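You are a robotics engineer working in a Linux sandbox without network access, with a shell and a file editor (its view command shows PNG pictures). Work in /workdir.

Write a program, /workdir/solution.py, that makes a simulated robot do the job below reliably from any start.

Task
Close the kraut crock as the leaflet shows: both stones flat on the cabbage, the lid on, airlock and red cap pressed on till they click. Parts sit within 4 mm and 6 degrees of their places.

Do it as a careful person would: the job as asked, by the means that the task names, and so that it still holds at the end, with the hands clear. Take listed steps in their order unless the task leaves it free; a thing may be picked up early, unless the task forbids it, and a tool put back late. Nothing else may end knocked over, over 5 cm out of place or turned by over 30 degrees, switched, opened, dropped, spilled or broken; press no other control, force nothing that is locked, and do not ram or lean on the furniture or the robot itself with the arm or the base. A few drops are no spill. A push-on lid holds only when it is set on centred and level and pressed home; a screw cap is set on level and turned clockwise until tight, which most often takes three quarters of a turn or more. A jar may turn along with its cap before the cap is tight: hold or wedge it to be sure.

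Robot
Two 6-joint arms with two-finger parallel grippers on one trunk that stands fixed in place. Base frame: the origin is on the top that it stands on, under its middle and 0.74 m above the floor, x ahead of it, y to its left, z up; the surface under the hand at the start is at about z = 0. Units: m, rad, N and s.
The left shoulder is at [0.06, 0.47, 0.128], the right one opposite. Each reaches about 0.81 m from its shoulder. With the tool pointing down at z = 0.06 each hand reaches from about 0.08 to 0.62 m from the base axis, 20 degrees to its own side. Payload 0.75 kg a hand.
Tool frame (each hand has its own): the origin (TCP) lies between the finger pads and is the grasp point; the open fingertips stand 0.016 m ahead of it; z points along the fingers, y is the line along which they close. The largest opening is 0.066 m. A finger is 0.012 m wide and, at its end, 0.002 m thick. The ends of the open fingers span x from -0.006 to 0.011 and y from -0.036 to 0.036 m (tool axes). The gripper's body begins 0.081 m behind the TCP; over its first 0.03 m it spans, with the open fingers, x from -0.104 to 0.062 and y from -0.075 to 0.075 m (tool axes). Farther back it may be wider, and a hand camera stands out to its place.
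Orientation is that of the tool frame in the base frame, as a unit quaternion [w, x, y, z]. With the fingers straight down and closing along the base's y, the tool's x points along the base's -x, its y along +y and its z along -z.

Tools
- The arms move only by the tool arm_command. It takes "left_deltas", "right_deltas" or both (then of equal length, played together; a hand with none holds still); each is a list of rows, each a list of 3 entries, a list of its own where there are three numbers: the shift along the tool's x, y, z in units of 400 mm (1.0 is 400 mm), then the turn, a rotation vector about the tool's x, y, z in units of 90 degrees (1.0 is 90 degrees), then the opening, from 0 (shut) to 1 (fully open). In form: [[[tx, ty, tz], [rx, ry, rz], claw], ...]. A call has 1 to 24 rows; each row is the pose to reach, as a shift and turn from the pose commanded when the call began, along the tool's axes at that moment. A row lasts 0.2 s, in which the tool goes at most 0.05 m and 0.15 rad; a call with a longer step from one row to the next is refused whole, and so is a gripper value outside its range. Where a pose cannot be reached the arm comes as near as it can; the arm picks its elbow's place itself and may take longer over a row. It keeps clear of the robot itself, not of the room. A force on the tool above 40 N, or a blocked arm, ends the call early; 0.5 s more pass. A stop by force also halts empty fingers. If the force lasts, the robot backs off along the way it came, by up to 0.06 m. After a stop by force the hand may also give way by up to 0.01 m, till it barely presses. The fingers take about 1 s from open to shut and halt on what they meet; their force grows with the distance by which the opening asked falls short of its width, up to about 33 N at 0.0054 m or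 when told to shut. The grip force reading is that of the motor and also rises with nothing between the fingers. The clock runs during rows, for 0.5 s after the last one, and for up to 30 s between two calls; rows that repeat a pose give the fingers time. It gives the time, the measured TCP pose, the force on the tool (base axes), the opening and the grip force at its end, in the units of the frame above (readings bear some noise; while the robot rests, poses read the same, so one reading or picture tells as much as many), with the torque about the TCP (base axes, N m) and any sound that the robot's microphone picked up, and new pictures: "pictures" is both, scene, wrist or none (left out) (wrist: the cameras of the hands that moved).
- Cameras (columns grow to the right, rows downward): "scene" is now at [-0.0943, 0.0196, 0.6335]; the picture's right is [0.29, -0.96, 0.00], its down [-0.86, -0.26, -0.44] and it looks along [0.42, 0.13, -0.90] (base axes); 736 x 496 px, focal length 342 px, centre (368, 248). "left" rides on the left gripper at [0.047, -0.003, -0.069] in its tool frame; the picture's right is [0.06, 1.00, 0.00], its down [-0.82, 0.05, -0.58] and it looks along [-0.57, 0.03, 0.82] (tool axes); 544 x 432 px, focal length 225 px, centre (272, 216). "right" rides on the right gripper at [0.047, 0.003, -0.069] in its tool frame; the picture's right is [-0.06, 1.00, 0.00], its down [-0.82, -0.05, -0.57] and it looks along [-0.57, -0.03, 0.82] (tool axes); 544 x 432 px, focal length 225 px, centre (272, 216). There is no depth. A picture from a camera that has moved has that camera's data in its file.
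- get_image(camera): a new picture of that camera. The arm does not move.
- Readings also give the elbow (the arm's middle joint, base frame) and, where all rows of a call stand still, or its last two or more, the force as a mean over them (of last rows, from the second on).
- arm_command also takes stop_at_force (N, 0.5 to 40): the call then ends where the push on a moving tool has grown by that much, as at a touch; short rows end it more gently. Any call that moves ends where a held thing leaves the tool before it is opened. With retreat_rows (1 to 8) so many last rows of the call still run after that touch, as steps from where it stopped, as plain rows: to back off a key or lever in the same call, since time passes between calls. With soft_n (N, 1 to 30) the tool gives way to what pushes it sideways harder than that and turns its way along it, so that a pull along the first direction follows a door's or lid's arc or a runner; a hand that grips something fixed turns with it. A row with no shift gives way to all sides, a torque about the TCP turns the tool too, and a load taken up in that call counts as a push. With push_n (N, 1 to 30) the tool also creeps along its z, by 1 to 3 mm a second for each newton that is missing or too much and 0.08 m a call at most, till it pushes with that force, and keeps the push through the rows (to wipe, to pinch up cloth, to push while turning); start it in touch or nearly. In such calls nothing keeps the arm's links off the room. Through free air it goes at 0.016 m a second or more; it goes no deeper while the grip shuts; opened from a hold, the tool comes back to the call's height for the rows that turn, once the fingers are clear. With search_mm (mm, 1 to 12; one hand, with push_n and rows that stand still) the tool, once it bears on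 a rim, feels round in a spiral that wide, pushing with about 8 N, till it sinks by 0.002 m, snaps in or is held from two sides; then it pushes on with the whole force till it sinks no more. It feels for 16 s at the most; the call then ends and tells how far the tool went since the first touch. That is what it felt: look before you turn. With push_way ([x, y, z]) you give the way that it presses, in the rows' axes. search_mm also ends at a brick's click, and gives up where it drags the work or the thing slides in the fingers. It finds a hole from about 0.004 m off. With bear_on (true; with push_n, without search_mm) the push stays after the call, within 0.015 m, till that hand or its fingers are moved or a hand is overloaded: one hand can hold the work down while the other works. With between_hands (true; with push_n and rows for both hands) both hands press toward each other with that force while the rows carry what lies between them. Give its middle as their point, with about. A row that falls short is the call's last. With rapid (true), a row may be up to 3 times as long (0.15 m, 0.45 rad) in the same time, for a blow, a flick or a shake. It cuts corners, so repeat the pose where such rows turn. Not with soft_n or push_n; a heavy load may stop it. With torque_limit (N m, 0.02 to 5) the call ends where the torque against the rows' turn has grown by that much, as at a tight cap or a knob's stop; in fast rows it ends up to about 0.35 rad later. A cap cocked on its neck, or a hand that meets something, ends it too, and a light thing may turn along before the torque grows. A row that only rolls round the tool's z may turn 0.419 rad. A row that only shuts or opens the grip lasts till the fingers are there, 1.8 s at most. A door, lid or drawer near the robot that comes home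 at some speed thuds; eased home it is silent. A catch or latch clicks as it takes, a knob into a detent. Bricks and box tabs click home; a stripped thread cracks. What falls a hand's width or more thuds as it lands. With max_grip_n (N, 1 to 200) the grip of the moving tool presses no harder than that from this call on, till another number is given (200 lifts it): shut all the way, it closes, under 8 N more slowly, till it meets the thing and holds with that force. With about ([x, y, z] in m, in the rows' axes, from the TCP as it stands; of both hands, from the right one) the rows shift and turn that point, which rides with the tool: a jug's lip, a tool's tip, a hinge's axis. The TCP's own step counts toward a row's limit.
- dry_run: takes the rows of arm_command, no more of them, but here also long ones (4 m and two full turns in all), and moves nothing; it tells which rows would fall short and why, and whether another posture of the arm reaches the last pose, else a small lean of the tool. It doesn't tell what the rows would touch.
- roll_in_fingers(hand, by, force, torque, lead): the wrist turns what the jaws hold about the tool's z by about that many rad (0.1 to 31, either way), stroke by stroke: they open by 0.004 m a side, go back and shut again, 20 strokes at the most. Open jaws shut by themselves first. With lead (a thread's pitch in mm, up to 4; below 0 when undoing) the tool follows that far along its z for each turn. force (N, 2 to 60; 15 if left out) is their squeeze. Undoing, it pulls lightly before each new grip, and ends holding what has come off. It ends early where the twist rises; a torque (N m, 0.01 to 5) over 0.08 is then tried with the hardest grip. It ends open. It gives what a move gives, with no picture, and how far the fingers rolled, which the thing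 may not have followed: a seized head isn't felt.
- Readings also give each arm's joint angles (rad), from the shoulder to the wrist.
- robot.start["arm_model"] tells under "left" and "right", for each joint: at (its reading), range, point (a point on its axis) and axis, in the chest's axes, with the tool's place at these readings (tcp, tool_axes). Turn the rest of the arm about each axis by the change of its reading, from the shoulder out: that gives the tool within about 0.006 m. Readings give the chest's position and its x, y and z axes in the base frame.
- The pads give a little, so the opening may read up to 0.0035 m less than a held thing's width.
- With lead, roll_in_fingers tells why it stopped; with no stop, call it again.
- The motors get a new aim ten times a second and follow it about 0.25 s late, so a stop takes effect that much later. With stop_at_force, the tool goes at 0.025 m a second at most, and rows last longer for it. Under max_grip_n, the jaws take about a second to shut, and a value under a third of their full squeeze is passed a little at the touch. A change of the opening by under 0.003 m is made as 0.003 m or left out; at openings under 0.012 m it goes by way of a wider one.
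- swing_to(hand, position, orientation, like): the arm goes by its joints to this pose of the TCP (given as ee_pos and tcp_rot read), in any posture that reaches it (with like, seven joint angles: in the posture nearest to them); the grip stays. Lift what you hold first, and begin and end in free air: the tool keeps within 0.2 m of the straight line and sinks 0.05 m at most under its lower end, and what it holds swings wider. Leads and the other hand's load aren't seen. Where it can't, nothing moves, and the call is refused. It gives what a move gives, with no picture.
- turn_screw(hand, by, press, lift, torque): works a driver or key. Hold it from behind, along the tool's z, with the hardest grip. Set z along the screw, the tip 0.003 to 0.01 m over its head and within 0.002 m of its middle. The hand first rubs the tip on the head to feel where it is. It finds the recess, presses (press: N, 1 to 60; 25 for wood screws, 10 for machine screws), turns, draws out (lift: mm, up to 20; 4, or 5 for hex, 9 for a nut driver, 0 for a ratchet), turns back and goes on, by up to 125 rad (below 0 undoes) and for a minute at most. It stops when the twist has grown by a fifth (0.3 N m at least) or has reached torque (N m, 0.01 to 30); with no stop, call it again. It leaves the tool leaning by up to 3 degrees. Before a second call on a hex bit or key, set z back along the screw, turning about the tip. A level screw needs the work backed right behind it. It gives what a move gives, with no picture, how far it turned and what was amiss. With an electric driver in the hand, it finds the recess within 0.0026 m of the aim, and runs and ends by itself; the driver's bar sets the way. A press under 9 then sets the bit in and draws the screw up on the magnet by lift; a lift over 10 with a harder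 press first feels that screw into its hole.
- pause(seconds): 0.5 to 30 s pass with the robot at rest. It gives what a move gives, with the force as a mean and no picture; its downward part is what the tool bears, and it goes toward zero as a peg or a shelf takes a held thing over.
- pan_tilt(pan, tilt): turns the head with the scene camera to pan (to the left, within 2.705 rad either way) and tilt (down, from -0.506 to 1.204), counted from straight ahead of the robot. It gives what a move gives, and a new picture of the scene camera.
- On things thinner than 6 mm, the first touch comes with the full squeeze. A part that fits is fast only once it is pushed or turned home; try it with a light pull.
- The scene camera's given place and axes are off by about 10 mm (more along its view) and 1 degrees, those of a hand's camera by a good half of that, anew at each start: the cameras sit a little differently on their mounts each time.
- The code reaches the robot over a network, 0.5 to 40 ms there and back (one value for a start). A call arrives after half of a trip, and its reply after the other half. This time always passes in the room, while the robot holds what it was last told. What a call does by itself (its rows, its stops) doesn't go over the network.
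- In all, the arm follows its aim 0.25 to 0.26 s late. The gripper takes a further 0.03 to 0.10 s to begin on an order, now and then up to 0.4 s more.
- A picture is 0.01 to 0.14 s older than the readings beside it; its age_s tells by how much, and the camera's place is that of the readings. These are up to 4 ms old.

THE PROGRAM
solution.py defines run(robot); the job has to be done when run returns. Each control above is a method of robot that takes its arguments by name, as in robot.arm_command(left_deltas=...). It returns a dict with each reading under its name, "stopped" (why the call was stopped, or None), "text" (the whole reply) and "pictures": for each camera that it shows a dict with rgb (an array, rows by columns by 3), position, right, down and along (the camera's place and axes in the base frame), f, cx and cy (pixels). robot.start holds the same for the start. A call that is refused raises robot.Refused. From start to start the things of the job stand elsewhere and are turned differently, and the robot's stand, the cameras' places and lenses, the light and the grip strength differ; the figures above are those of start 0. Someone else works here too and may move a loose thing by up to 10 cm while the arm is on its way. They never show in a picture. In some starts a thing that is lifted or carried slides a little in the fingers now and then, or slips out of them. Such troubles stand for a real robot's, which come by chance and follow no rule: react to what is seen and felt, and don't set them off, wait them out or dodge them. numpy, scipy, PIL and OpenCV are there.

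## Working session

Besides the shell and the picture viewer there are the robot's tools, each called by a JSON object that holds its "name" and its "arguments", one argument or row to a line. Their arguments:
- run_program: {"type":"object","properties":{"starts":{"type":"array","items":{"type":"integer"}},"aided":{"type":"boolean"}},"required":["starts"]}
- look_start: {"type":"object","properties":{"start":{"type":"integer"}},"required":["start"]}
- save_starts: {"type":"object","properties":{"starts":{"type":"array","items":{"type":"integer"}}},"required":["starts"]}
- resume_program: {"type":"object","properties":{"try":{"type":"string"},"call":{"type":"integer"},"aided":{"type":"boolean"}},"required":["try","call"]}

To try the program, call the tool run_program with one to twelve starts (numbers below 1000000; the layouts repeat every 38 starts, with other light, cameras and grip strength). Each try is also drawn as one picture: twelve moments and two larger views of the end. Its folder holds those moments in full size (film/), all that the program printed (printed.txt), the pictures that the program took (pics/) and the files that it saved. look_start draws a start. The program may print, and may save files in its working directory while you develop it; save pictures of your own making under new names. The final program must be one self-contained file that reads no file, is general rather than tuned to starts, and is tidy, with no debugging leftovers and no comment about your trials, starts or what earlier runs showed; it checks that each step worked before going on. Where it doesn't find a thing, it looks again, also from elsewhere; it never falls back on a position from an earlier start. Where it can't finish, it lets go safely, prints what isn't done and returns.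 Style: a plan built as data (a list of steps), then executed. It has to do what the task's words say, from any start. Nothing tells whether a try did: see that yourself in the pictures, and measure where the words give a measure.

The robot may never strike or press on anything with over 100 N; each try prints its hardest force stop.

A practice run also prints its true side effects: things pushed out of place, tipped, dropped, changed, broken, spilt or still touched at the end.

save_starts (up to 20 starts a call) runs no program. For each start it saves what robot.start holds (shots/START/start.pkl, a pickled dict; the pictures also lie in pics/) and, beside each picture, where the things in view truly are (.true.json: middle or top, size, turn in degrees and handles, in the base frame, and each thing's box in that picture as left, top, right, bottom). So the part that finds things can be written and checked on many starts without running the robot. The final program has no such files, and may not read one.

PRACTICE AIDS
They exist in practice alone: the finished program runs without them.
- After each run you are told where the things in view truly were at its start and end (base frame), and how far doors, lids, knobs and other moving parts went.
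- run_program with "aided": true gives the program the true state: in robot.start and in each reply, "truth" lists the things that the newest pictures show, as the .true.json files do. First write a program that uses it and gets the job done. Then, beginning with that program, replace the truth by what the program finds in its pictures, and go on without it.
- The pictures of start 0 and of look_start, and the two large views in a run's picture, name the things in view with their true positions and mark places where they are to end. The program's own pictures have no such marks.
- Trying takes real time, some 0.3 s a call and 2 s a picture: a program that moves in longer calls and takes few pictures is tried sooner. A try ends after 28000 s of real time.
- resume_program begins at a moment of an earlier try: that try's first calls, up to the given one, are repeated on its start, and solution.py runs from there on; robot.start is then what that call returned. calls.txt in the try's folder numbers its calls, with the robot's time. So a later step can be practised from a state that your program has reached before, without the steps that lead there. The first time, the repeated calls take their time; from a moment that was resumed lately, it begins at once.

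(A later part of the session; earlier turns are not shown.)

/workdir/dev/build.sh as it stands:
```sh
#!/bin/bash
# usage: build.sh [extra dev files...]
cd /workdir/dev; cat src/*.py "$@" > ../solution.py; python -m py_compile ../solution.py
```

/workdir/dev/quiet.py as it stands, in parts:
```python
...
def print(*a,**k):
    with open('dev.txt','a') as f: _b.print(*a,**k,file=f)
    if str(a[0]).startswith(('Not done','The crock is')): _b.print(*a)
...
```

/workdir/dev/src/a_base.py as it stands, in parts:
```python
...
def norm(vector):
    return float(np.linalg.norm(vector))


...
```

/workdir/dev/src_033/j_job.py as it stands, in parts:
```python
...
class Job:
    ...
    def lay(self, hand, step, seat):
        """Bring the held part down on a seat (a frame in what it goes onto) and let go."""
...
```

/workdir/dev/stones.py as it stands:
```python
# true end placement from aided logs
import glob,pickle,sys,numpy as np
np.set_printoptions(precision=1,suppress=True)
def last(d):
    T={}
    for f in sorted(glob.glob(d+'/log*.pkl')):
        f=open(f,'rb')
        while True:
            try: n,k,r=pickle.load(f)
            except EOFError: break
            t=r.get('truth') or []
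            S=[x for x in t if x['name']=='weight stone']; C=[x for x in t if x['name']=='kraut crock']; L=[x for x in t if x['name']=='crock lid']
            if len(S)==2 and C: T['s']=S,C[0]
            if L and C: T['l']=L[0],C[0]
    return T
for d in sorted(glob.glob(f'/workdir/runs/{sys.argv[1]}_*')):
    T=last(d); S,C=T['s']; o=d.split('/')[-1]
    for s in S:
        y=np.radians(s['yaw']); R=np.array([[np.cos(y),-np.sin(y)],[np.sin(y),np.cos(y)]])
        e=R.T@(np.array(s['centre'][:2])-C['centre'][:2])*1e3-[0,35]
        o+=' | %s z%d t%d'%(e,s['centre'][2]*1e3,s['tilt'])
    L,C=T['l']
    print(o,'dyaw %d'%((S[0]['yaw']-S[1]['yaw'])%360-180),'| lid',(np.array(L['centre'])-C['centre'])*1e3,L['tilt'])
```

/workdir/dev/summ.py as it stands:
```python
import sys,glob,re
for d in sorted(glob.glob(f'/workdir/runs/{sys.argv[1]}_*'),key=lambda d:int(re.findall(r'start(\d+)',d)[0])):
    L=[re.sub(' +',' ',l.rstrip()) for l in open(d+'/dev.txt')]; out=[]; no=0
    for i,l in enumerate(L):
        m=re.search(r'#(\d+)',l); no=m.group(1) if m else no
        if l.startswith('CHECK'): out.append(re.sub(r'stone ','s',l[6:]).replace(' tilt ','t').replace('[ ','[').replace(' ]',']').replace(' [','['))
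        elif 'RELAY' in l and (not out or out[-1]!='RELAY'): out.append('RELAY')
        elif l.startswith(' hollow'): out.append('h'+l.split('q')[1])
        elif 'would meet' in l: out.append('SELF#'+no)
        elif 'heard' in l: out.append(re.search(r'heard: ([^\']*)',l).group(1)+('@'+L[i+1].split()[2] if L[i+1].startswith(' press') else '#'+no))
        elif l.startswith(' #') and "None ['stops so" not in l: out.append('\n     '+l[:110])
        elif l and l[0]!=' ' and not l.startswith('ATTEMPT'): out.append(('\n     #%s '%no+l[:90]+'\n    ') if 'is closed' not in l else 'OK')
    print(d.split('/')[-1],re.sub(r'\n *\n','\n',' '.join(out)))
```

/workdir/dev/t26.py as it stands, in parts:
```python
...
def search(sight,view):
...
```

{"name": "run_program", "arguments": {
  "starts": [4012,4013,4014,4015,4016,4017,4018,4019,4020,4021,4022,4023],
  "aided": true
}}

```text
start 4012: the program ran to its end; ended at 347 s after 247 calls; force stops 0; side effects: none; picture: runs/034_start4012/film.png
truly, at the start (base frame, m): kraut crock middle [0.412, -0.005, 0.063], turned -85.0 degrees; weight stone middle [0.212, 0.078, 0.017], turned 104.0 degrees; weight stone middle [0.341, 0.297, 0.017], turned 25.0 degrees; crock lid middle [0.3, -0.263, 0.02], turned 177.0 degrees; airlock middle [0.08, -0.274, 0.016], turned 110.0 degrees; airlock cap middle [0.17, -0.077, 0.007], turned -175.0 degrees; kraut crock leaflet middle [0.622, -0.037, 0.133], turned -89.0 degrees; drilled block middle [0.294, -0.436, 0.014], turned -90.0 degrees
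truly, at the end (base frame, m): kraut crock middle [0.412, -0.005, 0.063], turned -85.0 degrees; crock lid middle [0.411, -0.006, 0.137], turned -78.0 degrees; airlock middle [0.411, -0.006, 0.174], turned -159.0 degrees; airlock cap middle [0.411, -0.006, 0.209], turned 110.0 degrees; drilled block middle [0.294, -0.436, 0.014], turned -90.0 degrees
The crock is closed.

start 4013: the program ran to its end; ended at 379 s after 224 calls; force stops 0; side effects: none; picture: runs/034_start4013/film.png
truly, at the start (base frame, m): kraut crock middle [0.238, -0.017, 0.063], turned -98.0 degrees; weight stone middle [0.464, 0.07, 0.017], turned -144.0 degrees; weight stone middle [0.185, 0.294, 0.017], turned -140.0 degrees; crock lid middle [0.349, -0.227, 0.02], turned -89.0 degrees; airlock middle [0.179, -0.163, 0.016], turned -45.0 degrees; airlock cap middle [0.424, -0.382, 0.007], turned -88.0 degrees; drilled block middle [0.259, -0.38, 0.014], turned -97.0 degrees; kraut crock leaflet middle [0.65, -0.047, 0.133], turned -95.0 degrees
truly, at the end (base frame, m): kraut crock middle [0.238, -0.017, 0.063], turned -98.0 degrees; weight stone middle [0.204, -0.015, 0.089], turned 89.0 degrees; weight stone middle [0.274, -0.017, 0.089], turned -91.0 degrees; crock lid middle [0.239, -0.019, 0.137], turned 77.0 degrees; airlock middle [0.239, -0.019, 0.174], turned -33.0 degrees; airlock cap middle [0.239, -0.019, 0.209], turned -130.0 degrees; drilled block middle [0.259, -0.38, 0.014], turned -97.0 degrees
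The crock is closed.

start 4014: the program ran to its end; ended at 381 s after 479 calls; force stops 0; side effects: none; picture: runs/034_start4014/film.png
truly, at the start (base frame, m): kraut crock middle [0.251, 0.007, 0.063], turned -1.0 degrees; weight stone middle [0.098, 0.278, 0.017], turned 12.0 degrees; weight stone middle [0.328, 0.365, 0.017], turned 120.0 degrees; crock lid middle [0.432, -0.138, 0.02], turned -12.0 degrees; airlock middle [0.168, -0.363, 0.016], turned 75.0 degrees; airlock cap middle [0.199, -0.185, 0.007], turned 129.0 degrees; drilled block middle [0.282, -0.352, 0.014], turned -109.0 degrees; kraut crock leaflet middle [0.652, -0.018, 0.133], turned -93.0 degrees
truly, at the end (base frame, m): kraut crock middle [0.251, 0.007, 0.063], turned -1.0 degrees; crock lid middle [0.253, 0.006, 0.137], turned -72.0 degrees; airlock middle [0.253, 0.006, 0.174], turned 6.0 degrees; airlock cap middle [0.253, 0.006, 0.209], turned 53.0 degrees; drilled block middle [0.282, -0.352, 0.014], turned -109.0 degrees
The crock is closed.

start 4015: the program ran to its end; ended at 311 s after 315 calls; force stops 0; side effects: none; picture: runs/034_start4015/film.png
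truly, at the start (base frame, m): kraut crock middle [0.187, 0.119, 0.063], turned -86.0 degrees; weight stone middle [0.047, 0.312, 0.017], turned 164.0 degrees; weight stone middle [0.295, 0.359, 0.017], turned 129.0 degrees; crock lid middle [0.217, -0.102, 0.02], turned -93.0 degrees; airlock middle [0.307, -0.248, 0.016], turned -96.0 degrees; airlock cap middle [0.026, -0.26, 0.007], turned -67.0 degrees; drilled block middle [0.236, -0.24, 0.014], turned -96.0 degrees; kraut crock leaflet middle [0.563, 0.119, 0.133], turned -85.0 degrees
truly, at the end (base frame, m): kraut crock middle [0.187, 0.119, 0.063], turned -86.0 degrees; crock lid middle [0.188, 0.119, 0.137], turned -63.0 degrees; airlock middle [0.188, 0.119, 0.174], turned -76.0 degrees; airlock cap middle [0.188, 0.119, 0.209], turned 154.0 degrees; drilled block middle [0.236, -0.24, 0.014], turned -96.0 degrees
The crock is closed.

start 4016: the program ran to its end; ended at 263 s after 178 calls; force stops 0; side effects: none; picture: runs/034_start4016/film.png
truly, at the start (base frame, m): kraut crock middle [0.142, 0.132, 0.063], turned -170.0 degrees; weight stone middle [-0.031, 0.264, 0.017], turned -61.0 degrees; weight stone middle [0.275, 0.337, 0.017], turned 94.0 degrees; crock lid middle [0.263, -0.048, 0.02], turned 5.0 degrees; airlock middle [0.329, -0.284, 0.016], turned -154.0 degrees; airlock cap middle [0.099, -0.267, 0.007], turned 26.0 degrees; kraut crock leaflet middle [0.49, 0.201, 0.133], turned -84.0 degrees; drilled block middle [0.231, -0.221, 0.014], turned -85.0 degrees
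truly, at the end (base frame, m): kraut crock middle [0.142, 0.132, 0.063], turned -170.0 degrees; crock lid middle [0.143, 0.13, 0.137], turned -25.0 degrees; airlock middle [0.143, 0.13, 0.174], turned -60.0 degrees; airlock cap middle [0.143, 0.13, 0.209], turned 131.0 degrees; drilled block middle [0.231, -0.221, 0.014], turned -85.0 degrees; kraut crock leaflet middle [0.49, 0.201, 0.133], turned -84.0 degrees
The crock is closed.

start 4017: the program ran to its end; ended at 294 s after 184 calls; force stops 0; side effects: none; picture: runs/034_start4017/film.png
truly, at the start (base frame, m): kraut crock middle [0.36, -0.054, 0.063], turned 143.0 degrees; weight stone middle [0.385, 0.15, 0.017], turned -72.0 degrees; weight stone middle [0.191, 0.274, 0.017], turned -144.0 degrees; crock lid middle [0.309, -0.272, 0.02], turned -86.0 degrees; airlock middle [0.386, -0.42, 0.016], turned 55.0 degrees; airlock cap middle [0.157, -0.268, 0.007], turned -42.0 degrees; drilled block middle [0.29, -0.429, 0.014], turned -92.0 degrees; kraut crock leaflet middle [0.623, -0.094, 0.133], turned -103.0 degrees
truly, at the end (base frame, m): kraut crock middle [0.36, -0.054, 0.063], turned 143.0 degrees; weight stone middle [0.383, -0.029, 0.089], turned -45.0 degrees; weight stone middle [0.336, -0.082, 0.089], turned 136.0 degrees; crock lid middle [0.36, -0.056, 0.137], turned 19.0 degrees; airlock middle [0.36, -0.056, 0.174], turned -151.0 degrees; airlock cap middle [0.36, -0.056, 0.209], turned -162.0 degrees; drilled block middle [0.289, -0.429, 0.014], turned -92.0 degrees
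The crock is closed.

start 4018: the program ran to its end; ended at 335 s after 496 calls; force stops 0; side effects: none; picture: runs/034_start4018/film.png
truly, at the start (base frame, m): kraut crock middle [0.304, -0.093, 0.063], turned -97.0 degrees; weight stone middle [0.184, 0.104, 0.017], turned -149.0 degrees; weight stone middle [0.221, 0.267, 0.017], turned 34.0 degrees; crock lid middle [0.396, -0.327, 0.02], turned -68.0 degrees; airlock middle [0.099, -0.26, 0.016], turned -106.0 degrees; airlock cap middle [0.173, -0.403, 0.007], turned -88.0 degrees; kraut crock leaflet middle [0.596, -0.102, 0.133], turned -80.0 degrees; drilled block middle [0.315, -0.486, 0.014], turned -83.0 degrees
truly, at the end (base frame, m): kraut crock middle [0.304, -0.093, 0.063], turned -97.0 degrees; weight stone middle [0.339, -0.092, 0.089], turned -89.0 degrees; weight stone middle [0.269, -0.09, 0.089], turned 90.0 degrees; crock lid middle [0.304, -0.093, 0.137], turned 43.0 degrees; airlock middle [0.304, -0.093, 0.174], turned 178.0 degrees; airlock cap middle [0.304, -0.093, 0.209], turned 115.0 degrees; drilled block middle [0.315, -0.486, 0.014], turned -83.0 degrees
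The crock is closed.

start 4019: the program ran to its end; ended at 349 s after 196 calls; force stops 0; side effects: none; picture: runs/034_start4019/film.png
truly, at the start (base frame, m): kraut crock middle [0.214, 0.02, 0.063], turned -23.0 degrees; weight stone middle [0.337, 0.406, 0.017], turned -34.0 degrees; weight stone middle [0.202, 0.277, 0.017], turned -92.0 degrees; crock lid middle [0.358, -0.201, 0.02], turned -81.0 degrees; airlock middle [0.186, -0.31, 0.016], turned 171.0 degrees; airlock cap middle [0.186, -0.146, 0.007], turned -23.0 degrees; drilled block middle [0.283, -0.356, 0.014], turned -90.0 degrees; kraut crock leaflet middle [0.627, 0.024, 0.133], turned -98.0 degrees
truly, at the end (base frame, m): kraut crock middle [0.214, 0.02, 0.063], turned -23.0 degrees; crock lid middle [0.213, 0.018, 0.137], turned 71.0 degrees; airlock middle [0.213, 0.018, 0.174], turned -162.0 degrees; airlock cap middle [0.213, 0.018, 0.209], turned -84.0 degrees; drilled block middle [0.283, -0.356, 0.014], turned -90.0 degrees
The crock is closed.

start 4020: the program ran to its end; ended at 480 s after 392 calls; force stops 0; side effects: none; picture: runs/034_start4020/film.png
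truly, at the start (base frame, m): kraut crock middle [0.401, -0.129, 0.063], turned 93.0 degrees; weight stone middle [0.275, 0.076, 0.017], turned 1.0 degrees; weight stone middle [0.441, 0.066, 0.017], turned 106.0 degrees; crock lid middle [0.149, -0.147, 0.02], turned 74.0 degrees; airlock middle [0.285, -0.495, 0.016], turned -3.0 degrees; airlock cap middle [0.104, -0.342, 0.007], turned 7.0 degrees; drilled block middle [0.298, -0.366, 0.014], turned -90.0 degrees; kraut crock leaflet middle [0.608, -0.112, 0.133], turned -90.0 degrees
truly, at the end (base frame, m): kraut crock middle [0.401, -0.129, 0.063], turned 93.0 degrees; weight stone middle [0.435, -0.12, 0.089], turned -74.0 degrees; crock lid middle [0.4, -0.131, 0.137], turned -92.0 degrees; airlock middle [0.4, -0.131, 0.174], turned -84.0 degrees; airlock cap middle [0.4, -0.131, 0.209], turned 157.0 degrees; drilled block middle [0.298, -0.366, 0.014], turned -90.0 degrees
The crock is closed.

start 4021: the program ran to its end; ended at 364 s after 221 calls; force stops 0; side effects: none; picture: runs/034_start4021/film.png
truly, at the start (base frame, m): kraut crock middle [0.413, -0.009, 0.063], turned 90.0 degrees; weight stone middle [0.211, -0.086, 0.017], turned -67.0 degrees; weight stone middle [0.401, -0.299, 0.017], turned -55.0 degrees; crock lid middle [0.062, 0.199, 0.02], turned 166.0 degrees; airlock middle [0.235, 0.205, 0.016], turned 78.0 degrees; airlock cap middle [0.356, 0.355, 0.007], turned 136.0 degrees; drilled block middle [0.167, 0.358, 0.014], turned 94.0 degrees
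truly, at the end (base frame, m): kraut crock middle [0.413, -0.009, 0.063], turned 90.0 degrees; crock lid middle [0.412, -0.008, 0.137], turned 105.0 degrees; airlock middle [0.412, -0.008, 0.174], turned 161.0 degrees; airlock cap middle [0.412, -0.008, 0.209], turned -154.0 degrees; drilled block middle [0.167, 0.358, 0.014], turned 94.0 degrees
The crock is closed.

start 4022: the program ran to its end; ended at 284 s after 177 calls; force stops 0; side effects: none; picture: runs/034_start4022/film.png
truly, at the start (base frame, m): kraut crock middle [0.399, 0.001, 0.063], turned 88.0 degrees; weight stone middle [0.214, 0.157, 0.017], turned -10.0 degrees; weight stone middle [0.239, 0.325, 0.017], turned 10.0 degrees; crock lid middle [0.19, -0.121, 0.02], turned -88.0 degrees; airlock middle [0.453, -0.243, 0.016], turned -108.0 degrees; airlock cap middle [0.059, -0.224, 0.007], turned -78.0 degrees; kraut crock leaflet middle [0.657, -0.087, 0.133], turned -81.0 degrees; drilled block middle [0.332, -0.377, 0.014], turned -87.0 degrees
truly, at the end (base frame, m): kraut crock middle [0.399, 0.0, 0.063], turned 89.0 degrees; weight stone middle [0.422, 0.026, 0.089], turned -44.0 degrees; weight stone middle [0.375, -0.021, 0.089], turned 136.0 degrees; crock lid middle [0.398, -0.001, 0.137], turned 2.0 degrees; airlock middle [0.398, -0.001, 0.174], turned -180.0 degrees; airlock cap middle [0.398, -0.001, 0.209], turned 132.0 degrees; drilled block middle [0.332, -0.377, 0.014], turned -87.0 degrees
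The crock is closed.

start 4023: the program ran to its end; ended at 368 s after 218 calls; force stops 0; side effects: none; picture: runs/034_start4023/film.png
truly, at the start (base frame, m): kraut crock middle [0.18, 0.073, 0.063], turned 177.0 degrees; weight stone middle [0.152, 0.23, 0.017], turned 3.0 degrees; weight stone middle [0.383, 0.193, 0.017], turned -176.0 degrees; crock lid middle [0.175, -0.116, 0.02], turned -83.0 degrees; airlock middle [0.409, -0.323, 0.016], turned -30.0 degrees; airlock cap middle [0.196, -0.321, 0.007], turned 23.0 degrees; drilled block middle [0.291, -0.281, 0.014], turned -89.0 degrees; kraut crock leaflet middle [0.626, 0.162, 0.133], turned -88.0 degrees
truly, at the end (base frame, m): kraut crock middle [0.18, 0.073, 0.063], turned 177.0 degrees; crock lid middle [0.18, 0.071, 0.137], turned -97.0 degrees; airlock middle [0.18, 0.071, 0.174], turned 179.0 degrees; airlock cap middle [0.18, 0.071, 0.209], turned 160.0 degrees; drilled block middle [0.288, -0.28, 0.014], turned -93.0 degrees
The crock is closed.
```

```bash
cd /workdir/dev; python summ.py 034 | grep -v arm_command | cut -c1-200; python stones.py 034
```

```text
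034_start4012 s1[-0.3 0.8 -1.]t1.3 s2[1.6 -0.4 0.5]t0.7 lid[-0.4 0.2 0.7]t0.3 RELAY snap@18 h0.31 cap[0.5 -0.1 -0.5]t0.0 snap@24 OK
034_start4013 
     #11 stone 1: the stone 1 is not seen where it should be
     #32 stone 1: the left hand was stopped: stopped in row 5 (left hand): the held thing left the 
     s1[0. -0.1 -0.1]t1.2 s2[0.8 0.4 0.5]t1.0 lid[-1.8 0.8 1.8]t0.6 RELAY snap@15 h0.32 snap@15 OK
034_start4014 s1[0. -0.7 0.4]t1.0 
     #49 stone 2: the left hand was stopped: stopped in row 6 (left hand): the held thing left the 
     s2[-0.6 -1.1 1.]t0.8 lid[1.4 0.8 -0.6]t0.2 RELAY snap@15 h0.28 cap[-0. -0.2 -0.8]t0.6 snap@19 OK
034_start4015 s1[-0.2 0.4 -0.2]t1.2 s2[1.8 -0.6 -0.7]t0.9 lid[0.6 -0.1 1.4]t0.4 snap@18 h0.34 cap[-0.1 -0. -0.5]t0.2 snap@14 OK
034_start4016 s1[0.6 -0.7 -0.6]t1.0 s2[-1.1 -0.4 0.6]t0.8 lid[0.1 -0.8 1.8]t0.3 snap@18 h0.08 snap@12 OK
034_start4017 s1[-0.3 -0. -0.8]t1.1 s2[0.6 -2.7 1.1]t0.5 lid[-0.5 0.1 1.5]t0.2 thud#114 
     #114 airlock: the right hand was stopped: stopped in row 11 (right hand): the held thing left t
     snap@18 h0.28 snap@15 OK
034_start4018 s1[-0. 0.9 -0.4]t0.9 s2[0.3 2. 0.5]t0.5 lid[0.6 1.3 1.1]t0.4 snap@18 h0.07 thud#160 
     #160 cap: the right hand was stopped: stopped in row 13 (right hand): the held thing left the t
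     h0.26 snap@15 OK
034_start4019 thud#19 
     #19 stone 1: the left hand was stopped: stopped in row 4 (left hand): the held thing left the 
     s1[-1.2 0.7 -0.2]t0.4 s2[1. -0.4 -1.5]t0.9 lid[-1.4 -0.5 1.8]t0.4 
     #129 airlock: the airlock is not seen where it should be
     snap@15 h0.34 cap[0. -0.2 -0.8]t0.4 snap@19 OK
034_start4020 
     #13 stone 1: the stone 1 is not seen where it should be
     s1[0.9 -0.7 -0.5]t1.0 RELAY s2[-0.3 0.8 -0.2]t0.6 lid[-1.2 -0.6 0.5]t0.1 RELAY snap@15 RELAY h0.11 h0.25 snap@15 OK
034_start4021 
     #12 stone 1: the stone 1 is not seen where it should be
     #28 stone 1: the right hand was stopped: stopped in row 5 (right hand): the held thing left th
     s1[-0.6 0.7 -0.3]t1.4 s2[-0.9 -1. 1.2]t0.8 lid[0.6 1.5 -0.4]t0.2 snap@15 h0.31 cap[-0.6 -0.8 -0.9]t0.1 snap@19 OK
034_start4022 s1[0.5 1.1 -0.7]t1.1 s2[0.7 1. 1.1]t1.0 lid[-1.7 -1.3 0.1]t0.1 snap@18 h0.32 cap[0.3 -0.6 -0.9]t0.5 snap@24 OK
034_start4023 s1[-1.6 1.9 -0.2]t0.7 
     #48 stone 2: the left hand was stopped: stopped in row 6 (left hand): the held thing left the 
     s2[0.2 0.2 0.1]t0.7 lid[-0.2 0.6 2.2]t0.1 thud#125 
     #125 airlock: the right hand was stopped: stopped in row 10 (right hand): the held thing left t
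     snap@18 h0.32 cap[-0.3 -0.6 -0.9]t0.1 snap@19 OK
034_start4012 | [0.8 0.4] z89 t0 | [-2.7 -0.4] z89 t0 dyaw 0 | lid [-1. -1. 74.] 0
034_start4013 | [ 1.4 -1. ] z89 t0 | [-0.6  1. ] z89 t0 dyaw 0 | lid [ 1. -2. 74.] 0
034_start4014 | [0.7 0.2] z89 t0 | [0.1 0.2] z89 t0 dyaw 1 | lid [ 2. -1. 74.] 0
034_start4015 | [ 0.3 -0.5] z89 t0 | [-0.3 -0.5] z89 t0 dyaw 1 | lid [ 1.  0. 74.] 0
034_start4016 | [ 0.2 -0.8] z89 t0 | [-0.4  1.1] z89 t0 dyaw 0 | lid [ 1. -2. 74.] 0
034_start4017 | [-1.4 -1.1] z89 t0 | [-2.2  1.8] z89 t0 dyaw -1 | lid [ 0. -2. 74.] 0
034_start4018 | [-0.4  0. ] z89 t0 | [ 3. -0.] z89 t0 dyaw 1 | lid [ 0.  0. 74.] 0
034_start4019 | [ 0. -1.] z89 t0 | [-0.4 -0.1] z89 t0 dyaw 0 | lid [-1. -2. 74.] 0
034_start4020 | [-0.5 -0.5] z89 t0 | [0.7 0.2] z89 t0 dyaw 0 | lid [-1. -2. 74.] 0
034_start4021 | [ 1.2 -0. ] z89 t0 | [-2.4  0.3] z89 t0 dyaw 0 | lid [-1.  1. 74.] 0
034_start4022 | [-1.5 -0.3] z89 t0 | [ 2.7 -3.2] z89 t0 dyaw 0 | lid [-1. -1. 74.] 0
034_start4023 | [-0.  -2.5] z89 t0 | [0.  0.4] z89 t0 dyaw 0 | lid [ 0. -2. 74.] 0
```

```bash
cd /workdir/dev; grep -n 'stone\|press\|move\|grip' ../runs/034_start4022/dev.txt | grep -v find | awk -F: '$1<175' | cut -d: -f2- | sed 's/  */ /g' | cut -c1-150 | sed -n 18,100p
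```

```text
 move #20 l [409.1 11.5 166.6] miss [-0.6 0.4 -1.7 -0.1 0.2 0.1] F [ 4.2 -6. -2.3] o13.7
 see #21 l stone 1 True q0.74 sh0.35 sur [1 1] [0.1 0. 0. 0.6 0. 0.2] true [420 22 147] t1 err [-8.7 -6.4 0.4]
 move #22 l [412.3 15.4 127.5] miss [-1.5 -0.6 0.5 0.4 0.1 -0. ] F [-1.2 -0.9 -2.2] o13.7
 see #23 l stone 1 True q0.84 sh0.36 sur [3 3] [ 0.1 0. 0.8 -0.3 0.4 -0.1] true [423 25 110] t1 err [-9.2 -6.5 0.3]
 move #24 l [413.1 16.1 111.7] miss [-0.2 0.1 -2.3 0.1 0. -0.1] F [ 0.2 -1.7 -1.3] o13.7
 see #25 l stone 1 True q0.75 sh0.36 sur [2 2] [-0.1 0.3 0.2 0.2 -0.4 -0.4] true [424 26 91] t1 err [-7.8 -6.4 0.5]
 move #26 l [412.6 16.2 106.8] miss [ 1. -0.1 0.4 -0.3 -0.2 -0.2] F [ 3. -4.6 -0.6] o13.7
 press #27 1 miss [ 0.6 0.4 0.2 -0.2 -0.1 0. ] F [ 0.7 -0.6 3.6] o13.7
 press #28 3 miss [0.4 0.6 0.3 0.1 0.1 0.1] F [-1.1 1.8 4.3] o13.7
 press #29 0 miss [-0.6 1.3 0.4 0.3 0.2 0. ] F [-2.4 3.1 -2.1] o13.7
 grip #30 22.0 -> 21.6 0.0
 move #31 l [397.6 33. 169.5] miss [ 0.3 0.1 -0.9 0.1 0. -0. ] F [ 0.4 -1.1 -2.1] o21.6
 see #32 l stone 1 True q0.84 sh0.56 sur [1 1] [ 0.8 -1.3 0.4 -1.2 0.2 0.3] true [424 28 89] t0 err [-7.9 -7. -0.7]
CHECK stone 1 [ 0.5 1.1 -0.7] tilt 1.1
ATTEMPT stone 2 #32 t 54.9 cpu 13
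 see #33 s stone 2 True q0.71 sh1.00 sur [1 1] [-0.4 0.1 2.5 0.4 0. -0.3] true [239 325 17] t0 err [-6.1 -4.2 0. ]
 choose stone 2 left tool z [-0.34, -0.06, -0.94] 
 see #36 l stone 2 True q0.89 sh0.71 sur [0 0] [ 0.2 0. -0.8 -0.2 0.1 0.2] true [239 325 17] t0 err [-5.7 -3.5 0. ]
 choose stone 2 left tool z [-0.34, -0.06, -0.94] 
 see #38 l stone 2 True q0.85 sh0.82 sur [1 1] [-0.1 0.5 0.4 -0. 0.2 0.3] true [239 325 17] t0 err [-6.1 -3.6 0. ]
 move #39 l [243.9 318.2 60.6] miss [ 0. 0.1 0.2 0.4 -0.1 -0.2] F [0.6 0.4 1. ] o35.5
 see #40 l stone 2 True q0.83 sh0.62 sur [2 2] [-0.1 -0.2 -0.2 -0.6 -0.1 0.3] true [239 325 17] t0 err [-5.8 -3.1 0. ]
 move #41 l [234.7 317. 34.3] miss [-1. -0. 0. -0.2 -0.1 -0.1] F [ 1.2 -0.5 0.7] o35.5
 see #42 l stone 2 True q0.72 sh0.57 sur [2 2] [ 0.1 0.4 0.8 -0.2 -0.1 0. ] true [239 325 17] t0 err [-5.9 -3.3 0. ]
 grip #43 0.0 -> 13.7 32.6
 move #44 l [233.8 317. 73.9] miss [ 0.6 -0. -0.4 0.1 0.1 -0.2] F [-0.2 0.3 -5.9] o13.7
 see #45 l stone 2 True q0.70 sh0.35 sur [0 0] [-0.3 -0.2 0.1 -0.2 -0.1 0.1] true [239 326 57] t0 err [-5.4 -4. -0.6]
 choose stone 2 left tool z [-0.34, -0.06, -0.94] 
 see #48 l stone 2 True q0.81 sh0.35 sur [1 1] [ 0. 0. -0.3 -0.4 0. 0.1] true [383 -17 175] t1 err [-8.9 -4.4 0. ]
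 see #48 l stone 1 True q0.89 sh0.24 sur [1 1] [-0.3 0.2 -1.2 -0.3 -0.3 0.1] true [424 28 89] t0 err [-7.5 -5.9 0. ]
 move #49 l [375.2 -20.6 166. ] miss [ 0.5 -1. -0.3 -0.3 0. -0.1] F [ 1.7 -3.2 -0.9] o13.7
 see #50 l stone 2 True q0.76 sh0.35 sur [0 0] [-0.1 0. -0.1 0.1 -0.1 0.1] true [380 -20 148] t1 err [-8.5 -4.8 0.8]
 see #50 l stone 1 True q0.79 sh0.36 sur [4 4] [ 0.9 -0.4 0.8 -0.3 0.3 0.7] true [424 28 89] t0 err [-7.3 -5.7 0. ]
 move #51 l [371.8 -24.1 127. ] miss [ 0.8 0.1 1.3 0. -0.1 0.1] F [ 1. 0.4 -1.1] o13.7
 see #52 l stone 2 True q0.86 sh0.35 sur [1 1] [ 0. -0.1 0.2 -0.4 -0.2 0.1] true [377 -22 110] t1 err [-8.6 -5. 1.1]
 see #52 l stone 1 True q0.93 sh0.31 sur [10 10] [-0.5 -0.2 -1.6 -0.7 -0.1 0.9] true [424 28 89] t0 err [-7.4 -5.4 0. ]
 move #53 l [371. -24.6 111.1] miss [ 0.5 -0.3 1.6 -0.1 -0.2 -0.1] F [-0.1 -1.1 -1.6] o13.7
 see #54 l stone 2 True q0.81 sh0.35 sur [1 1] [ 0. 0.2 0.2 0.3 0.1 -0.1] true [375 -23 95] t1 err [-7.4 -5. 0.6]
 see #54 l stone 1 True q0.59 sh0.33 sur [81 8] [ 1.4 0.2 0.2 -0.2 0.3 -0.4] true [424 28 89] t0 err [-7.4 -5.3 0. ]
 move #55 l [370.8 -24.5 111. ] miss [-0.4 -0.8 0.7 -0. 0.1 -0. ] F [ 3.6 -6.1 -2.8] o13.7
 see #56 l stone 2 True q0.81 sh0.35 sur [0 0] [-0. 0.1 0.1 0.1 0. -0. ] true [375 -23 94] t1 err [-8.4 -5.6 0.8]
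 see #56 l stone 1 True q0.63 sh0.33 sur [45 4] [ 0. -0.2 1. -0.1 0.2 -0.4] true [424 28 89] t0 err [-7.6 -5.4 0. ]
 move #57 l [370.6 -24.6 105.9] miss [-0. -1.1 0.6 -0.3 -0.2 -0.3] F [ 2.2 -3.1 -0.5] o13.7
 press #58 1 miss [-0.2 -0.8 0.6 -0.1 -0.2 -0.1] F [ 0.5 -0.2 4.8] o13.7
 press #59 3 miss [-0.4 -0.4 0.4 -0. -0.1 0.1] F [ 0.4 -1. 5.2] o13.7
 press #60 0 miss [-0.1 0.3 0.1 0. 0.1 -0. ] F [-0.3 -0.8 -0.3] o13.7
 grip #61 22.0 -> 21.6 0.1
 move #62 l [354.4 -9.1 167.7] miss [-0.7 1.1 -2.1 0.1 0.3 -0. ] F [ 0.7 -1.6 -2.1] o21.6
 see #63 l stone 2 True q0.89 sh0.58 sur [0 0] [ 1. 0.1 -0.1 -0.7 0.5 0.4] true [375 -23 89] t0 err [-8.3 -4.9 0.1]
 see #63 l stone 1 True q0.75 sh0.64 sur [4 4] [ 0.2 -0.4 0. -0.7 0.2 0.6] true [424 28 89] t0 err [-7.6 -5.2 0. ]
CHECK stone 2 [0.7 1. 1.1] tilt 1.0
 move #70 r [ 176.9 -116.2 66.6] miss [ 0.9 -0.3 0.1 -0.3 0.1 0.2] F [-1. 0.7 1.4] o60.0
 move #72 r [ 184.7 -122.4 40.3] miss [-0.2 -0.5 0.1 -0.1 0. -0. ] F [-0.1 -0.2 1.1] o60.0
 grip #74 0.0 -> 39.6 33.0
 move #75 r [ 184.4 -122.9 80.2] miss [-0.2 -1.4 -1.3 -0.1 -0. -0.4] F [-0.5 0.1 -6.7] o39.6
 move #81 r [395.3 -1.1 171.1] miss [ 0.6 -0.6 -0.7 0.2 -0.1 -0.2] F [-0.2 -0.6 -3.5] o39.6
 move #84 r [395.2 -1. 157.1] miss [ 0.4 -0.7 0.6 0.3 -0.2 -0.1] F [-0.7 -0.7 -3.3] o39.6
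 press #85 1 miss [-0.5 -0.4 -0.5 -0.2 0.1 -0. ] F [-1. -2.7 -1.7] o39.6
 press #86 3 miss [-0.5 -0.3 -0.5 -0.2 0.1 -0. ] F [-0.1 -0.8 1.8] o39.6
 press #87 0 miss [-0.5 -0.6 -0.2 -0.3 0.2 -0.1] F [-2.6 -1.8 -6.9] o39.6
 grip #88 60.0 -> 59.5 0.0
 move #89 r [380.4 -18.9 219.9] miss [ 0.8 -0.8 0.2 -0.1 -0.1 -0.2] F [ 0.3 1. -1. ] o59.5
 move #97 r [ 459.3 -214.9 44.2] miss [-1.1 1.5 -0.4 -0. 0.4 0.4] F [ 5.5 3.5 -0.8] o43.4
 move #99 r [ 455.3 -226.3 18.8] miss [-1.9 0.1 -0.4 0.2 0.3 0.2] F [ 4. 3.8 -0.9] o43.4
 move #101 r [ 455.3 -226.2 18.8] miss [-0.7 -0.3 1. -0.1 -0. -0.1] F [-4.2 -2.8 -0.3] o43.4
 grip #103 0.0 -> 30.5 33.0
 move #104 r [ 455.1 -227.3 60. ] miss [ 1.2 -0.1 -1.2 -0.2 -0.1 -0. ] F [ 0.8 -0.6 -2.6] o30.5
```

```bash
cd /workdir/dev; cat > drift.py <<'EOF'
# true places of stones in crock over time (changes only)
import glob,pickle,sys,numpy as np
for d in sorted(glob.glob(f'/workdir/runs/{sys.argv[1]}*')):
    last=None; i=-1; o=[]
    for f in sorted(glob.glob(d+'/log*.pkl')):
        f=open(f,'rb')
        while True:
            try: n,k,r=pickle.load(f)
            except EOFError: break
            i+=1; t=r.get('truth') or []
            if 'heard: snap' in r.get('text',''): o.append('snap#%d'%i)
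            S=[x for x in t if x['name']=='weight stone' and abs(x['centre'][2]-.089)<.001]; C=[x for x in t if x['name']=='kraut crock']
            if len(S)==2 and C:
                v=np.array([[*np.round(np.array(x['centre'][:2])*1e3),x['yaw']] for x in S+C]).astype(int)
                if last is None: first=v; o.append('#%d'%i)
                elif (v!=last).any(): o.append('#%d %s'%(i,str((v-first).tolist()).replace(' ','')))
                last=v; seen=i
    print(d[-4:],' '.join(o),'last seen',seen,'of',i)
EOF
python drift.py 034; python drift.py 032;  python drift.py 027
```

```text
4012 #66 #67 [[0,1,0],[0,0,0],[0,0,0]] snap#162 snap#207 last seen 131 of 210
4013 #99 #100 [[0,1,0],[0,0,0],[0,0,0]] #102 [[-1,1,0],[0,0,0],[0,0,0]] #127 [[-1,2,0],[0,0,0],[0,0,0]] #185 [[0,2,0],[0,0,0],[0,0,0]] snap#186 snap#214 last seen 218 of 218
4014 #76 #77 [[0,0,1],[0,0,0],[0,0,0]] snap#164 snap#205 last seen 197 of 208
4015 #71 snap#136 snap#180 last seen 91 of 183
4016 #57 snap#121 snap#153 last seen 77 of 158
4017 #63 snap#149 snap#180 last seen 184 of 184
4018 #69 #71 [[0,0,0],[-1,1,-1],[0,0,0]] snap#140 snap#190 last seen 194 of 194
4019 #78 snap#148 snap#193 last seen 183 of 196
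4020 #113 snap#200 snap#255 last seen 147 of 259
4021 #97 #98 [[0,0,0],[-1,-2,-1],[0,0,0]] #99 [[0,0,0],[0,-2,0],[0,0,0]] #100 [[0,0,0],[-1,-2,0],[0,0,0]] snap#169 snap#218 last seen 210 of 221
4022 #57 #58 [[0,0,0],[0,1,1],[0,0,0]] #59 [[0,0,0],[-1,1,1],[0,0,0]] #87 [[-1,-2,1],[-1,3,1],[0,-1,0]] snap#126 #127 [[-1,-2,1],[-1,3,1],[0,-1,1]] #160 [[-2,-2,1],[-1,3,1],[0,-1,1]] snap#174 last seen 177 of 177
4023 #78 snap#161 snap#209 last seen 201 of 212
3029 #63 #64 [[0,0,0],[-1,1,0],[0,0,0]] snap#128 snap#157 last seen 161 of 161
3030 #87 #89 [[0,0,0],[-1,1,0],[0,0,0]] snap#156 snap#184 last seen 188 of 188
3031 #61 #63 [[0,0,0],[0,1,0],[0,0,0]] snap#123 snap#166 last seen 157 of 169
3032 #120 snap#210 snap#282 last seen 152 of 285
3034 #75 snap#135 snap#186 last seen 176 of 189
3035 #79 snap#166 snap#210 last seen 124 of 213
3036 #58 #60 [[-1,0,0],[0,0,0],[0,0,0]] snap#136 snap#182 last seen 84 of 185
3037 #91 #93 [[0,0,0],[0,1,0],[0,0,0]] snap#183 snap#227 last seen 219 of 230
3052 #71 #73 [[0,1,1],[0,0,0],[0,0,0]] #75 [[0,1,0],[0,0,0],[0,0,0]] #102 [[0,1,1],[0,0,0],[0,0,0]] snap#144 snap#193 last seen 152 of 196
3053 #65 snap#157 snap#206 last seen 119 of 209
3054 #77 snap#165 snap#209 last seen 100 of 212
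3060 #82 #83 [[0,0,0],[0,-1,0],[0,0,0]] #84 [[0,0,0],[1,-1,0],[0,0,0]] snap#156 snap#234 last seen 237 of 237
3017 #68 snap#156 snap#202 last seen 205 of 205
3018 #122 snap#184 snap#233 last seen 146 of 236
3019 #65 snap#127 snap#156 last seen 134 of 160
3020 #79 #80 [[-1,1,0],[0,0,0],[0,0,0]] #120 [[1,4,-2],[0,1,-2],[2,0,-1]] snap#158 snap#211 last seen 214 of 214
3021 #74 snap#154 snap#206 last seen 194 of 209
3022 #131 #132 [[1,0,0],[0,0,0],[0,0,0]] snap#203 last seen 323 of 323
3023 #74 #75 [[0,-1,0],[0,0,0],[0,0,0]] snap#155 snap#204 last seen 104 of 207
3024 #75 #76 [[0,0,-1],[0,0,0],[0,0,0]] #77 [[-1,1,-1],[0,0,0],[0,0,0]] snap#168 snap#204 last seen 136 of 208
3025 #74 snap#172 snap#202 last seen 206 of 206
3026 #76 #77 [[0,0,0],[0,1,0],[0,0,0]] #79 [[0,0,0],[0,2,0],[0,0,0]] snap#174 snap#216 last seen 207 of 219
3027 #81 #82 [[0,0,1],[0,0,0],[0,0,0]] snap#165 snap#193 last seen 116 of 198
3028 #71 snap#136 snap#184 last seen 93 of 187
```

```bash
cd /workdir/dev; cat > tr.py <<'EOF'
import glob,pickle,sys,numpy as np
d,a,b=sys.argv[1],int(sys.argv[2]),int(sys.argv[3]); i=-1
for f in sorted(glob.glob(f'/workdir/runs/{d}/log*.pkl')):
    f=open(f,'rb')
    while True:
        try: n,k,r=pickle.load(f)
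        except EOFError: break
        i+=1
        if a<=i<=b: print(i,n[:3],r['time_s'],' '.join('%s%s y%d t%d'%(x['name'].split()[-1][:2],str(np.round(np.array(x['centre'])*1e3).astype(int).tolist()).replace(' ',''),x['yaw'],x['tilt']) for x in r.get('truth') or [] if x['name'] in('weight stone','kraut crock','crock lid')))
EOF
python tr.py 034_start4022 79 91; python tr.py 027_start3020 108 124; grep -n '#11[0-9]\|#12[0-2]' ../runs/027_start3020/dev.txt | grep -v ' see\|find' | cut -c1-150
```

```text
108 arm 192.1 cr[338,-2,63] y-105 t0 st[312,-26,89] y134 t0 st[363,22,89] y-45 t0 li[338,-2,179] y2 t0
188:  move #111 r [334.   -4.  171.2] miss [ 0.   1.2  1.6  0.2 -0.3  0.3] F [-0.5  1.1 -2.2] o39.0
191:  move #114 r [334.   -3.9 171.2] miss [ 0.1 -0.4 -0.1  0.1  0.3 -0. ] F [ 0.5  2.1 -2.9] o39.0
194:  move #117 r [333.8  -4.1 157.3] miss [ 1.3 -0.4  0.3 -0.1 -0.1 -0. ] F [-0.2  0.1 -2.1] o39.0
195:  press #118 1 miss [ 1.4 -0.  -0.4  0.3 -0.1 -0.2] F [-0.6 -1.6  6.3] o39.0
196:  press #119 3 miss [ 1.4 -0.  -0.4  0.3 -0.1 -0.2] F [0.5 1.  7.3] o39.0
197:  press #120 0 miss [-0.7  0.4  1.5  0.2 -0.1  0.1] F [-0.9  0.3 -2.8] o38.5
198:  grip #121 60.0 -> 59.5 0.0
199:  move #122 r [319.  -19.8 219.3] miss [ 1.2 -0.1 -1.6 -0.   0.1 -0.4] F [-0.8 -0.2 -1.9] o59.5Traceback (most recent call last):
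  File "/workdir/dev/tr.py", line 9, in <module>
    if a<=i<=b: print(i,n[:3],r['time_s'],' '.join('%s%s y%d t%d'%(x['name'].split()[-1][:2],str(np.round(np.array(x['centre'])*1e3).astype(int).tolist()).replace(' ',''),x['yaw'],x['tilt']) for x in r.get('truth') or [] if x['name'] in('weight stone','kraut crock','crock lid')))
                              ~^^^^^^^^^^
KeyError: 'time_s'
Traceback (most recent call last):
  File "/workdir/dev/tr.py", line 9, in <module>
    if a<=i<=b: print(i,n[:3],r['time_s'],' '.join('%s%s y%d t%d'%(x['name'].split()[-1][:2],str(np.round(np.array(x['centre'])*1e3).astype(int).tolist()).replace(' ',''),x['yaw'],x['tilt']) for x in r.get('truth') or [] if x['name'] in('weight stone','kraut crock','crock lid')))
                              ~^^^^^^^^^^
KeyError: 'time_s'
```

```bash
cd /workdir/dev; sed -i "s/if a<=i<=b:/if a<=i<=b and 'time_s' in r:/" tr.py; python tr.py 034_start4022 79 91; python tr.py 027_start3020 112 124
```

```text
81 arm 135.8 cr[399,1,63] y88 t0 st[424,28,89] y-45 t0 st[375,-23,89] y136 t0 li[401,0,151] y1 t1
84 arm 138.0 cr[399,1,63] y88 t0 st[424,28,89] y-45 t0 st[375,-23,89] y136 t0 li[400,0,138] y2 t1
85 arm 139.9 cr[399,1,63] y88 t0 st[424,28,89] y-45 t0 st[375,-23,89] y136 t0 li[399,0,137] y2 t0
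86 arm 141.9 cr[399,1,63] y88 t0 st[424,28,89] y-45 t0 st[375,-23,89] y136 t0 li[399,0,137] y2 t0
87 arm 143.8 cr[399,0,63] y88 t0 st[423,26,89] y-44 t0 st[375,-21,89] y136 t0 li[398,-1,138] y2 t1
88 arm 145.9 cr[399,0,63] y88 t0 st[423,26,89] y-44 t0 st[375,-21,89] y136 t0 li[398,-1,137] y1 t0
89 arm 148.1 cr[399,0,63] y88 t0 st[423,26,89] y-44 t0 st[375,-21,89] y136 t0 li[398,-1,137] y1 t0
114 arm 196.0 cr[338,-2,63] y-105 t0 st[312,-26,89] y134 t0 st[363,22,89] y-45 t0 li[339,-2,151] y2 t1
117 arm 198.1 cr[338,-2,63] y-105 t0 st[312,-26,89] y134 t0 st[363,22,89] y-45 t0 li[340,-3,137] y2 t0
118 arm 200.1 cr[338,-2,63] y-105 t0 st[312,-26,89] y134 t0 st[363,22,89] y-45 t0 li[340,-2,137] y2 t0
119 arm 202.0 cr[338,-2,63] y-105 t0 st[312,-26,89] y134 t0 st[363,22,89] y-45 t0 li[340,-2,137] y2 t0
120 arm 203.9 cr[340,-2,63] y-106 t0 st[314,-23,89] y132 t0 st[363,23,89] y-47 t0 li[339,-2,139] y5 t2
121 arm 206.0 cr[340,-2,63] y-106 t0 st[314,-23,89] y132 t0 st[363,23,89] y-47 t0 li[339,-2,137] y5 t0
122 arm 208.1 cr[340,-2,63] y-106 t0 st[314,-23,89] y132 t0 st[363,23,89] y-47 t0 li[339,-2,137] y5 t0
```

```bash
cd /workdir/dev; cat > t61.py <<'EOF'
import glob,pickle,re,numpy as np
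np.set_printoptions(precision=2,suppress=True,linewidth=200)
rows=[]
for d in sorted(sum([glob.glob(f'/workdir/runs/{r}_*') for r in('024','027','032','034')],[])):
    L=[]
    for f in sorted(glob.glob(d+'/log*.pkl')):
        f=open(f,'rb')
        while True:
            try: n,k,r=pickle.load(f)
            except EOFError: break
            r.pop('pictures'); L.append((n,k,r))
    txt=[l for l in open(d+'/dev.txt') if re.match(r'  (move|press|grip)|CHECK',l)]
    for i,l in enumerate(txt):
        if l.startswith('CHECK') and [x.split()[0] for x in txt[i-6:i]]==['move','press','press','press','grip','move']:
            part=l[6:l.index(' [')]; h={'l':'left','r':'right'}[txt[i-6].split()[2]]
            nos=[int(re.search(r'#(\d+)',x).group(1)) for x in txt[i-7:i]]
            miss=[np.fromstring(re.search(r'miss \[([^\]]*)',x).group(1),sep=' ') for x in txt[i-7:i-2]]
            rows.append((d[-4:],part,h,[L[j][2] for j in nos],miss))
pickle.dump(rows,open('/tmp/lay.pkl','wb'))
EOF
python t61.py; cat > t62.py <<'EOF'
import pickle,numpy as np
np.set_printoptions(precision=2,suppress=True,linewidth=200)
rows=pickle.load(open('/tmp/lay.pkl','rb'))
for P in('stone 1','stone 2','lid'):
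    E=[];D=[];M=[];F=[]
    for d,part,h,R,miss in rows:
        if part!=P: continue
        p=np.array([r[h+'_ee_pos'] for r in R])*1e3; sh=np.array([60,470 if h=='left' else -470])
        a=p[1,:2]-sh; a/=np.linalg.norm(a); A=np.array([[*a,0],[*(np.array([-a[1],a[0]])*np.sign(sh[1])),0],[0,0,1]])
        e=[]
        for r,q in zip(R,p):
            C=[x for x in r['truth'] if x['name']=='kraut crock']; S=[x for x in r['truth'] if x['name']==('crock lid' if P=='lid' else 'weight stone')]
            if not S or not C: e.append([np.nan]*3); continue
            s=min(S,key=lambda x:np.linalg.norm(np.array(x['centre'])*1e3-p[1])); y=np.radians(s['yaw'])
            v=(np.array(s['centre'])-C[0]['centre'])*1e3-([0,0,74] if P=='lid' else [-35*np.sin(y),35*np.cos(y),26])
            e.append(A@v if np.linalg.norm(np.array(s['centre'])*1e3-p[1])<40 else [np.nan]*3)
        E.append(e); D.append((p-p[1])@A.T); M.append(np.array(miss)[:,:3]@A.T); F.append(np.array([r[h+'_wrist_force'] for r in R])@A.T)
    print(P,len(E),'(radial from shoulder, sideways, up)')
    for k,n in enumerate('last move p1 p3 p0 open back'.split()):
        print(' %5s'%n,'true',np.nanmean(E,0)[k],np.nanstd(E,0)[k],'| tcp',np.mean(D,0)[k],np.std(D,0)[k],'| miss',*((np.mean(M,0)[k],np.std(M,0)[k]) if k<5 else ''),'F',np.mean(F,0)[k].round(1))
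EOF
python t62.py
```

```text
stone 1 40 (radial from shoulder, sideways, up)
  last true [-0.27 -0.02  4.78] [0.8  0.89 1.01] | tcp [-0.55  0.03  3.63] [0.67 0.71 1.23] | miss [-0.09 -0.08  0.08] [0.49 0.69 0.97] F [ 0.1 -0.1 -1.8]
  move true [ 0.29 -0.11  1.02] [0.77 0.89 0.72] | tcp [0. 0. 0.] [0. 0. 0.] | miss [ 0.47 -0.07  1.4 ] [0.51 0.78 0.82] F [ 0.8  0.  -0.2]
    p1 true [ 0.11 -0.03  0.27] [0.86 0.86 0.5 ] | tcp [-0.21  0.03 -0.72] [0.48 0.27 0.57] | miss [ 0.27 -0.03  0.67] [0.66 0.73 0.79] F [0.1 0.  3.1]
    p3 true [0.02 0.06 0.15] [0.79 0.78 0.42] | tcp [-0.3   0.02 -0.85] [0.44 0.3  0.64] | miss [ 0.17 -0.04  0.55] [0.56 0.69 0.81] F [ 0.1 -0.2  5.6]
    p0 true [-0.27  0.01  0.17] [0.95 0.84 0.44] | tcp [-0.58  0.08 -0.78] [0.72 0.33 0.67] | miss [-0.28  0.06  0.08] [0.46 0.2  0.14] F [-0.1 -0.  -0.1]
  open true [-0.28 -0.01 -0.  ] [0.93 0.85 0.  ] | tcp [-0.7   0.12 -0.74] [1.01 0.78 0.78] | miss F [-0.1 -0.1 -0.4]
  back true [-0.3  0.  -0. ] [0.93 0.85 0.  ] | tcp [-14.47   2.06  59.99] [9.44 8.5  2.66] | miss F [ 0.7 -0.  -2. ]
stone 2 40 (radial from shoulder, sideways, up)
  last true [-0.19  0.06  4.33] [0.98 0.79 0.93] | tcp [-0.51 -0.14  3.47] [0.84 0.49 0.98] | miss [-0.01 -0.16 -0.15] [0.66 0.61 0.83] F [ 0.2 -0.1 -2.4]
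  move true [0.33 0.19 0.9 ] [1.07 0.95 0.62] | tcp [0. 0. 0.] [0. 0. 0.] | miss [0.37 0.05 1.41] [0.54 0.74 0.56] F [ 0.4 -0.  -0.5]
    p1 true [0.19 0.26 0.22] [1.28 1.04 0.42] | tcp [-0.14 -0.04 -0.53] [0.55 0.21 0.44] | miss [0.24 0.02 0.87] [0.51 0.74 0.49] F [-0.2  0.   3.2]
    p3 true [0.18 0.25 0.12] [1.23 0.97 0.33] | tcp [-0.2  -0.04 -0.73] [0.56 0.24 0.52] | miss [0.18 0.02 0.67] [0.49 0.71 0.49] F [-0.1  0.1  5. ]
    p0 true [-0.1   0.23  0.15] [1.3  1.05 0.36] | tcp [-0.41 -0.03 -0.69] [0.77 0.31 0.55] | miss [-0.22  0.    0.04] [0.37 0.18 0.15] F [-0.2 -0.2 -0. ]
  open true [-0.09  0.18 -0.  ] [1.31 1.09 0.  ] | tcp [-0.51 -0.06 -0.78] [1.09 0.53 0.6 ] | miss F [ 0.1 -0.  -0.1]
  back true [-0.09  0.18 -0.  ] [1.31 1.09 0.  ] | tcp [-12.08  -0.33  60.29] [11.18  6.05  2.62] | miss F [ 0.5 -0.1 -1.7]
lid 44 (radial from shoulder, sideways, up)
  last true [ 0.81  1.59 13.2 ] [1.22 1.93 1.42] | tcp [-0.28  0.3  12.04] [0.83 1.18 2.24] | miss [ 0.09  0.06 -0.02] [0.55 0.71 0.98] F [ 0.7 -0.  -3.6]
  move true [1.11 1.19 1.14] [1.38 1.69 1.66] | tcp [0. 0. 0.] [0. 0. 0.] | miss [ 0.24 -0.43  2.06] [0.59 1.1  1.93] F [-0.1 -0.5 -0.6]
    p1 true [0.75 1.23 0.48] [1.34 1.57 1.39] | tcp [-0.29 -0.06 -1.08] [0.74 0.33 0.96] | miss [-0.05 -0.5   0.99] [0.8  1.13 1.73] F [-0.5 -0.3  2.9]
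    p3 true [0.82 1.22 0.45] [1.3  1.61 1.39] | tcp [-0.24 -0.07 -1.22] [0.7  0.37 1.07] | miss [ 0.   -0.52  0.86] [0.71 1.17 1.7 ] F [ 0.1 -0.3  5.8]
    p0 true [0.57 1.17 0.48] [1.32 1.63 1.36] | tcp [-0.41 -0.08 -1.22] [0.89 0.41 1.12] | miss [-0.17 -0.01 -0.01] [0.32 0.19 0.37] F [-0.1 -0.2 -0.2]
  open true [0.58 1.14 0.32] [1.34 1.54 1.02] | tcp [-0.38 -0.12 -1.16] [1.1  0.56 1.13] | miss F [ 0.4 -0.1 -0.3]
  back true [0.58 1.14 0.32] [1.34 1.54 1.02] | tcp [-17.17  -2.49  59.27] [9.05 8.3  3.65] | miss F [ 0.7  0.  -1.5]
```

```bash
cd /workdir/dev; cat > t63.py <<'EOF'
import glob,pickle,sys,numpy as np
for d in sys.argv[1:]:
  i=-1; last={}
  for f in sorted(glob.glob(f'/workdir/runs/{d}/log*.pkl')):
    f=open(f,'rb')
    while True:
        try: n,k,r=pickle.load(f)
        except EOFError: break
        i+=1
        for x in r.get('truth') or []:
            if x['name']=='drilled block':
                v=(x['centre'],x['yaw'])
                if last and last['v']!=v: print(d,'between',last['i'],i,v,[ (y['centre'],y['yaw']) for y in r['truth'] if y['name']=='airlock'],r.get('right_ee_pos'))
                last=dict(v=v,i=i)
EOF
python t63.py 034_start4023 034_start4017
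```

```text
034_start4023 between 124 125 ([0.288, -0.28, 0.014], -93.0) [([0.361, -0.206, 0.016], -79.0)] [0.3705, -0.2493, 0.21]
034_start4017 between 113 114 ([0.289, -0.429, 0.014], -92.0) [([0.349, -0.454, 0.039], 110.0)] [0.382, -0.4241, 0.2765]
```

```bash
cd /workdir/dev; ./build.sh; cp -r src src_035; cp ../solution.py solution_035.py; awk 'length>120' ../solution.py; grep -c 'truth\|pickle\|open(' ../solution.py
```

```text
0
```

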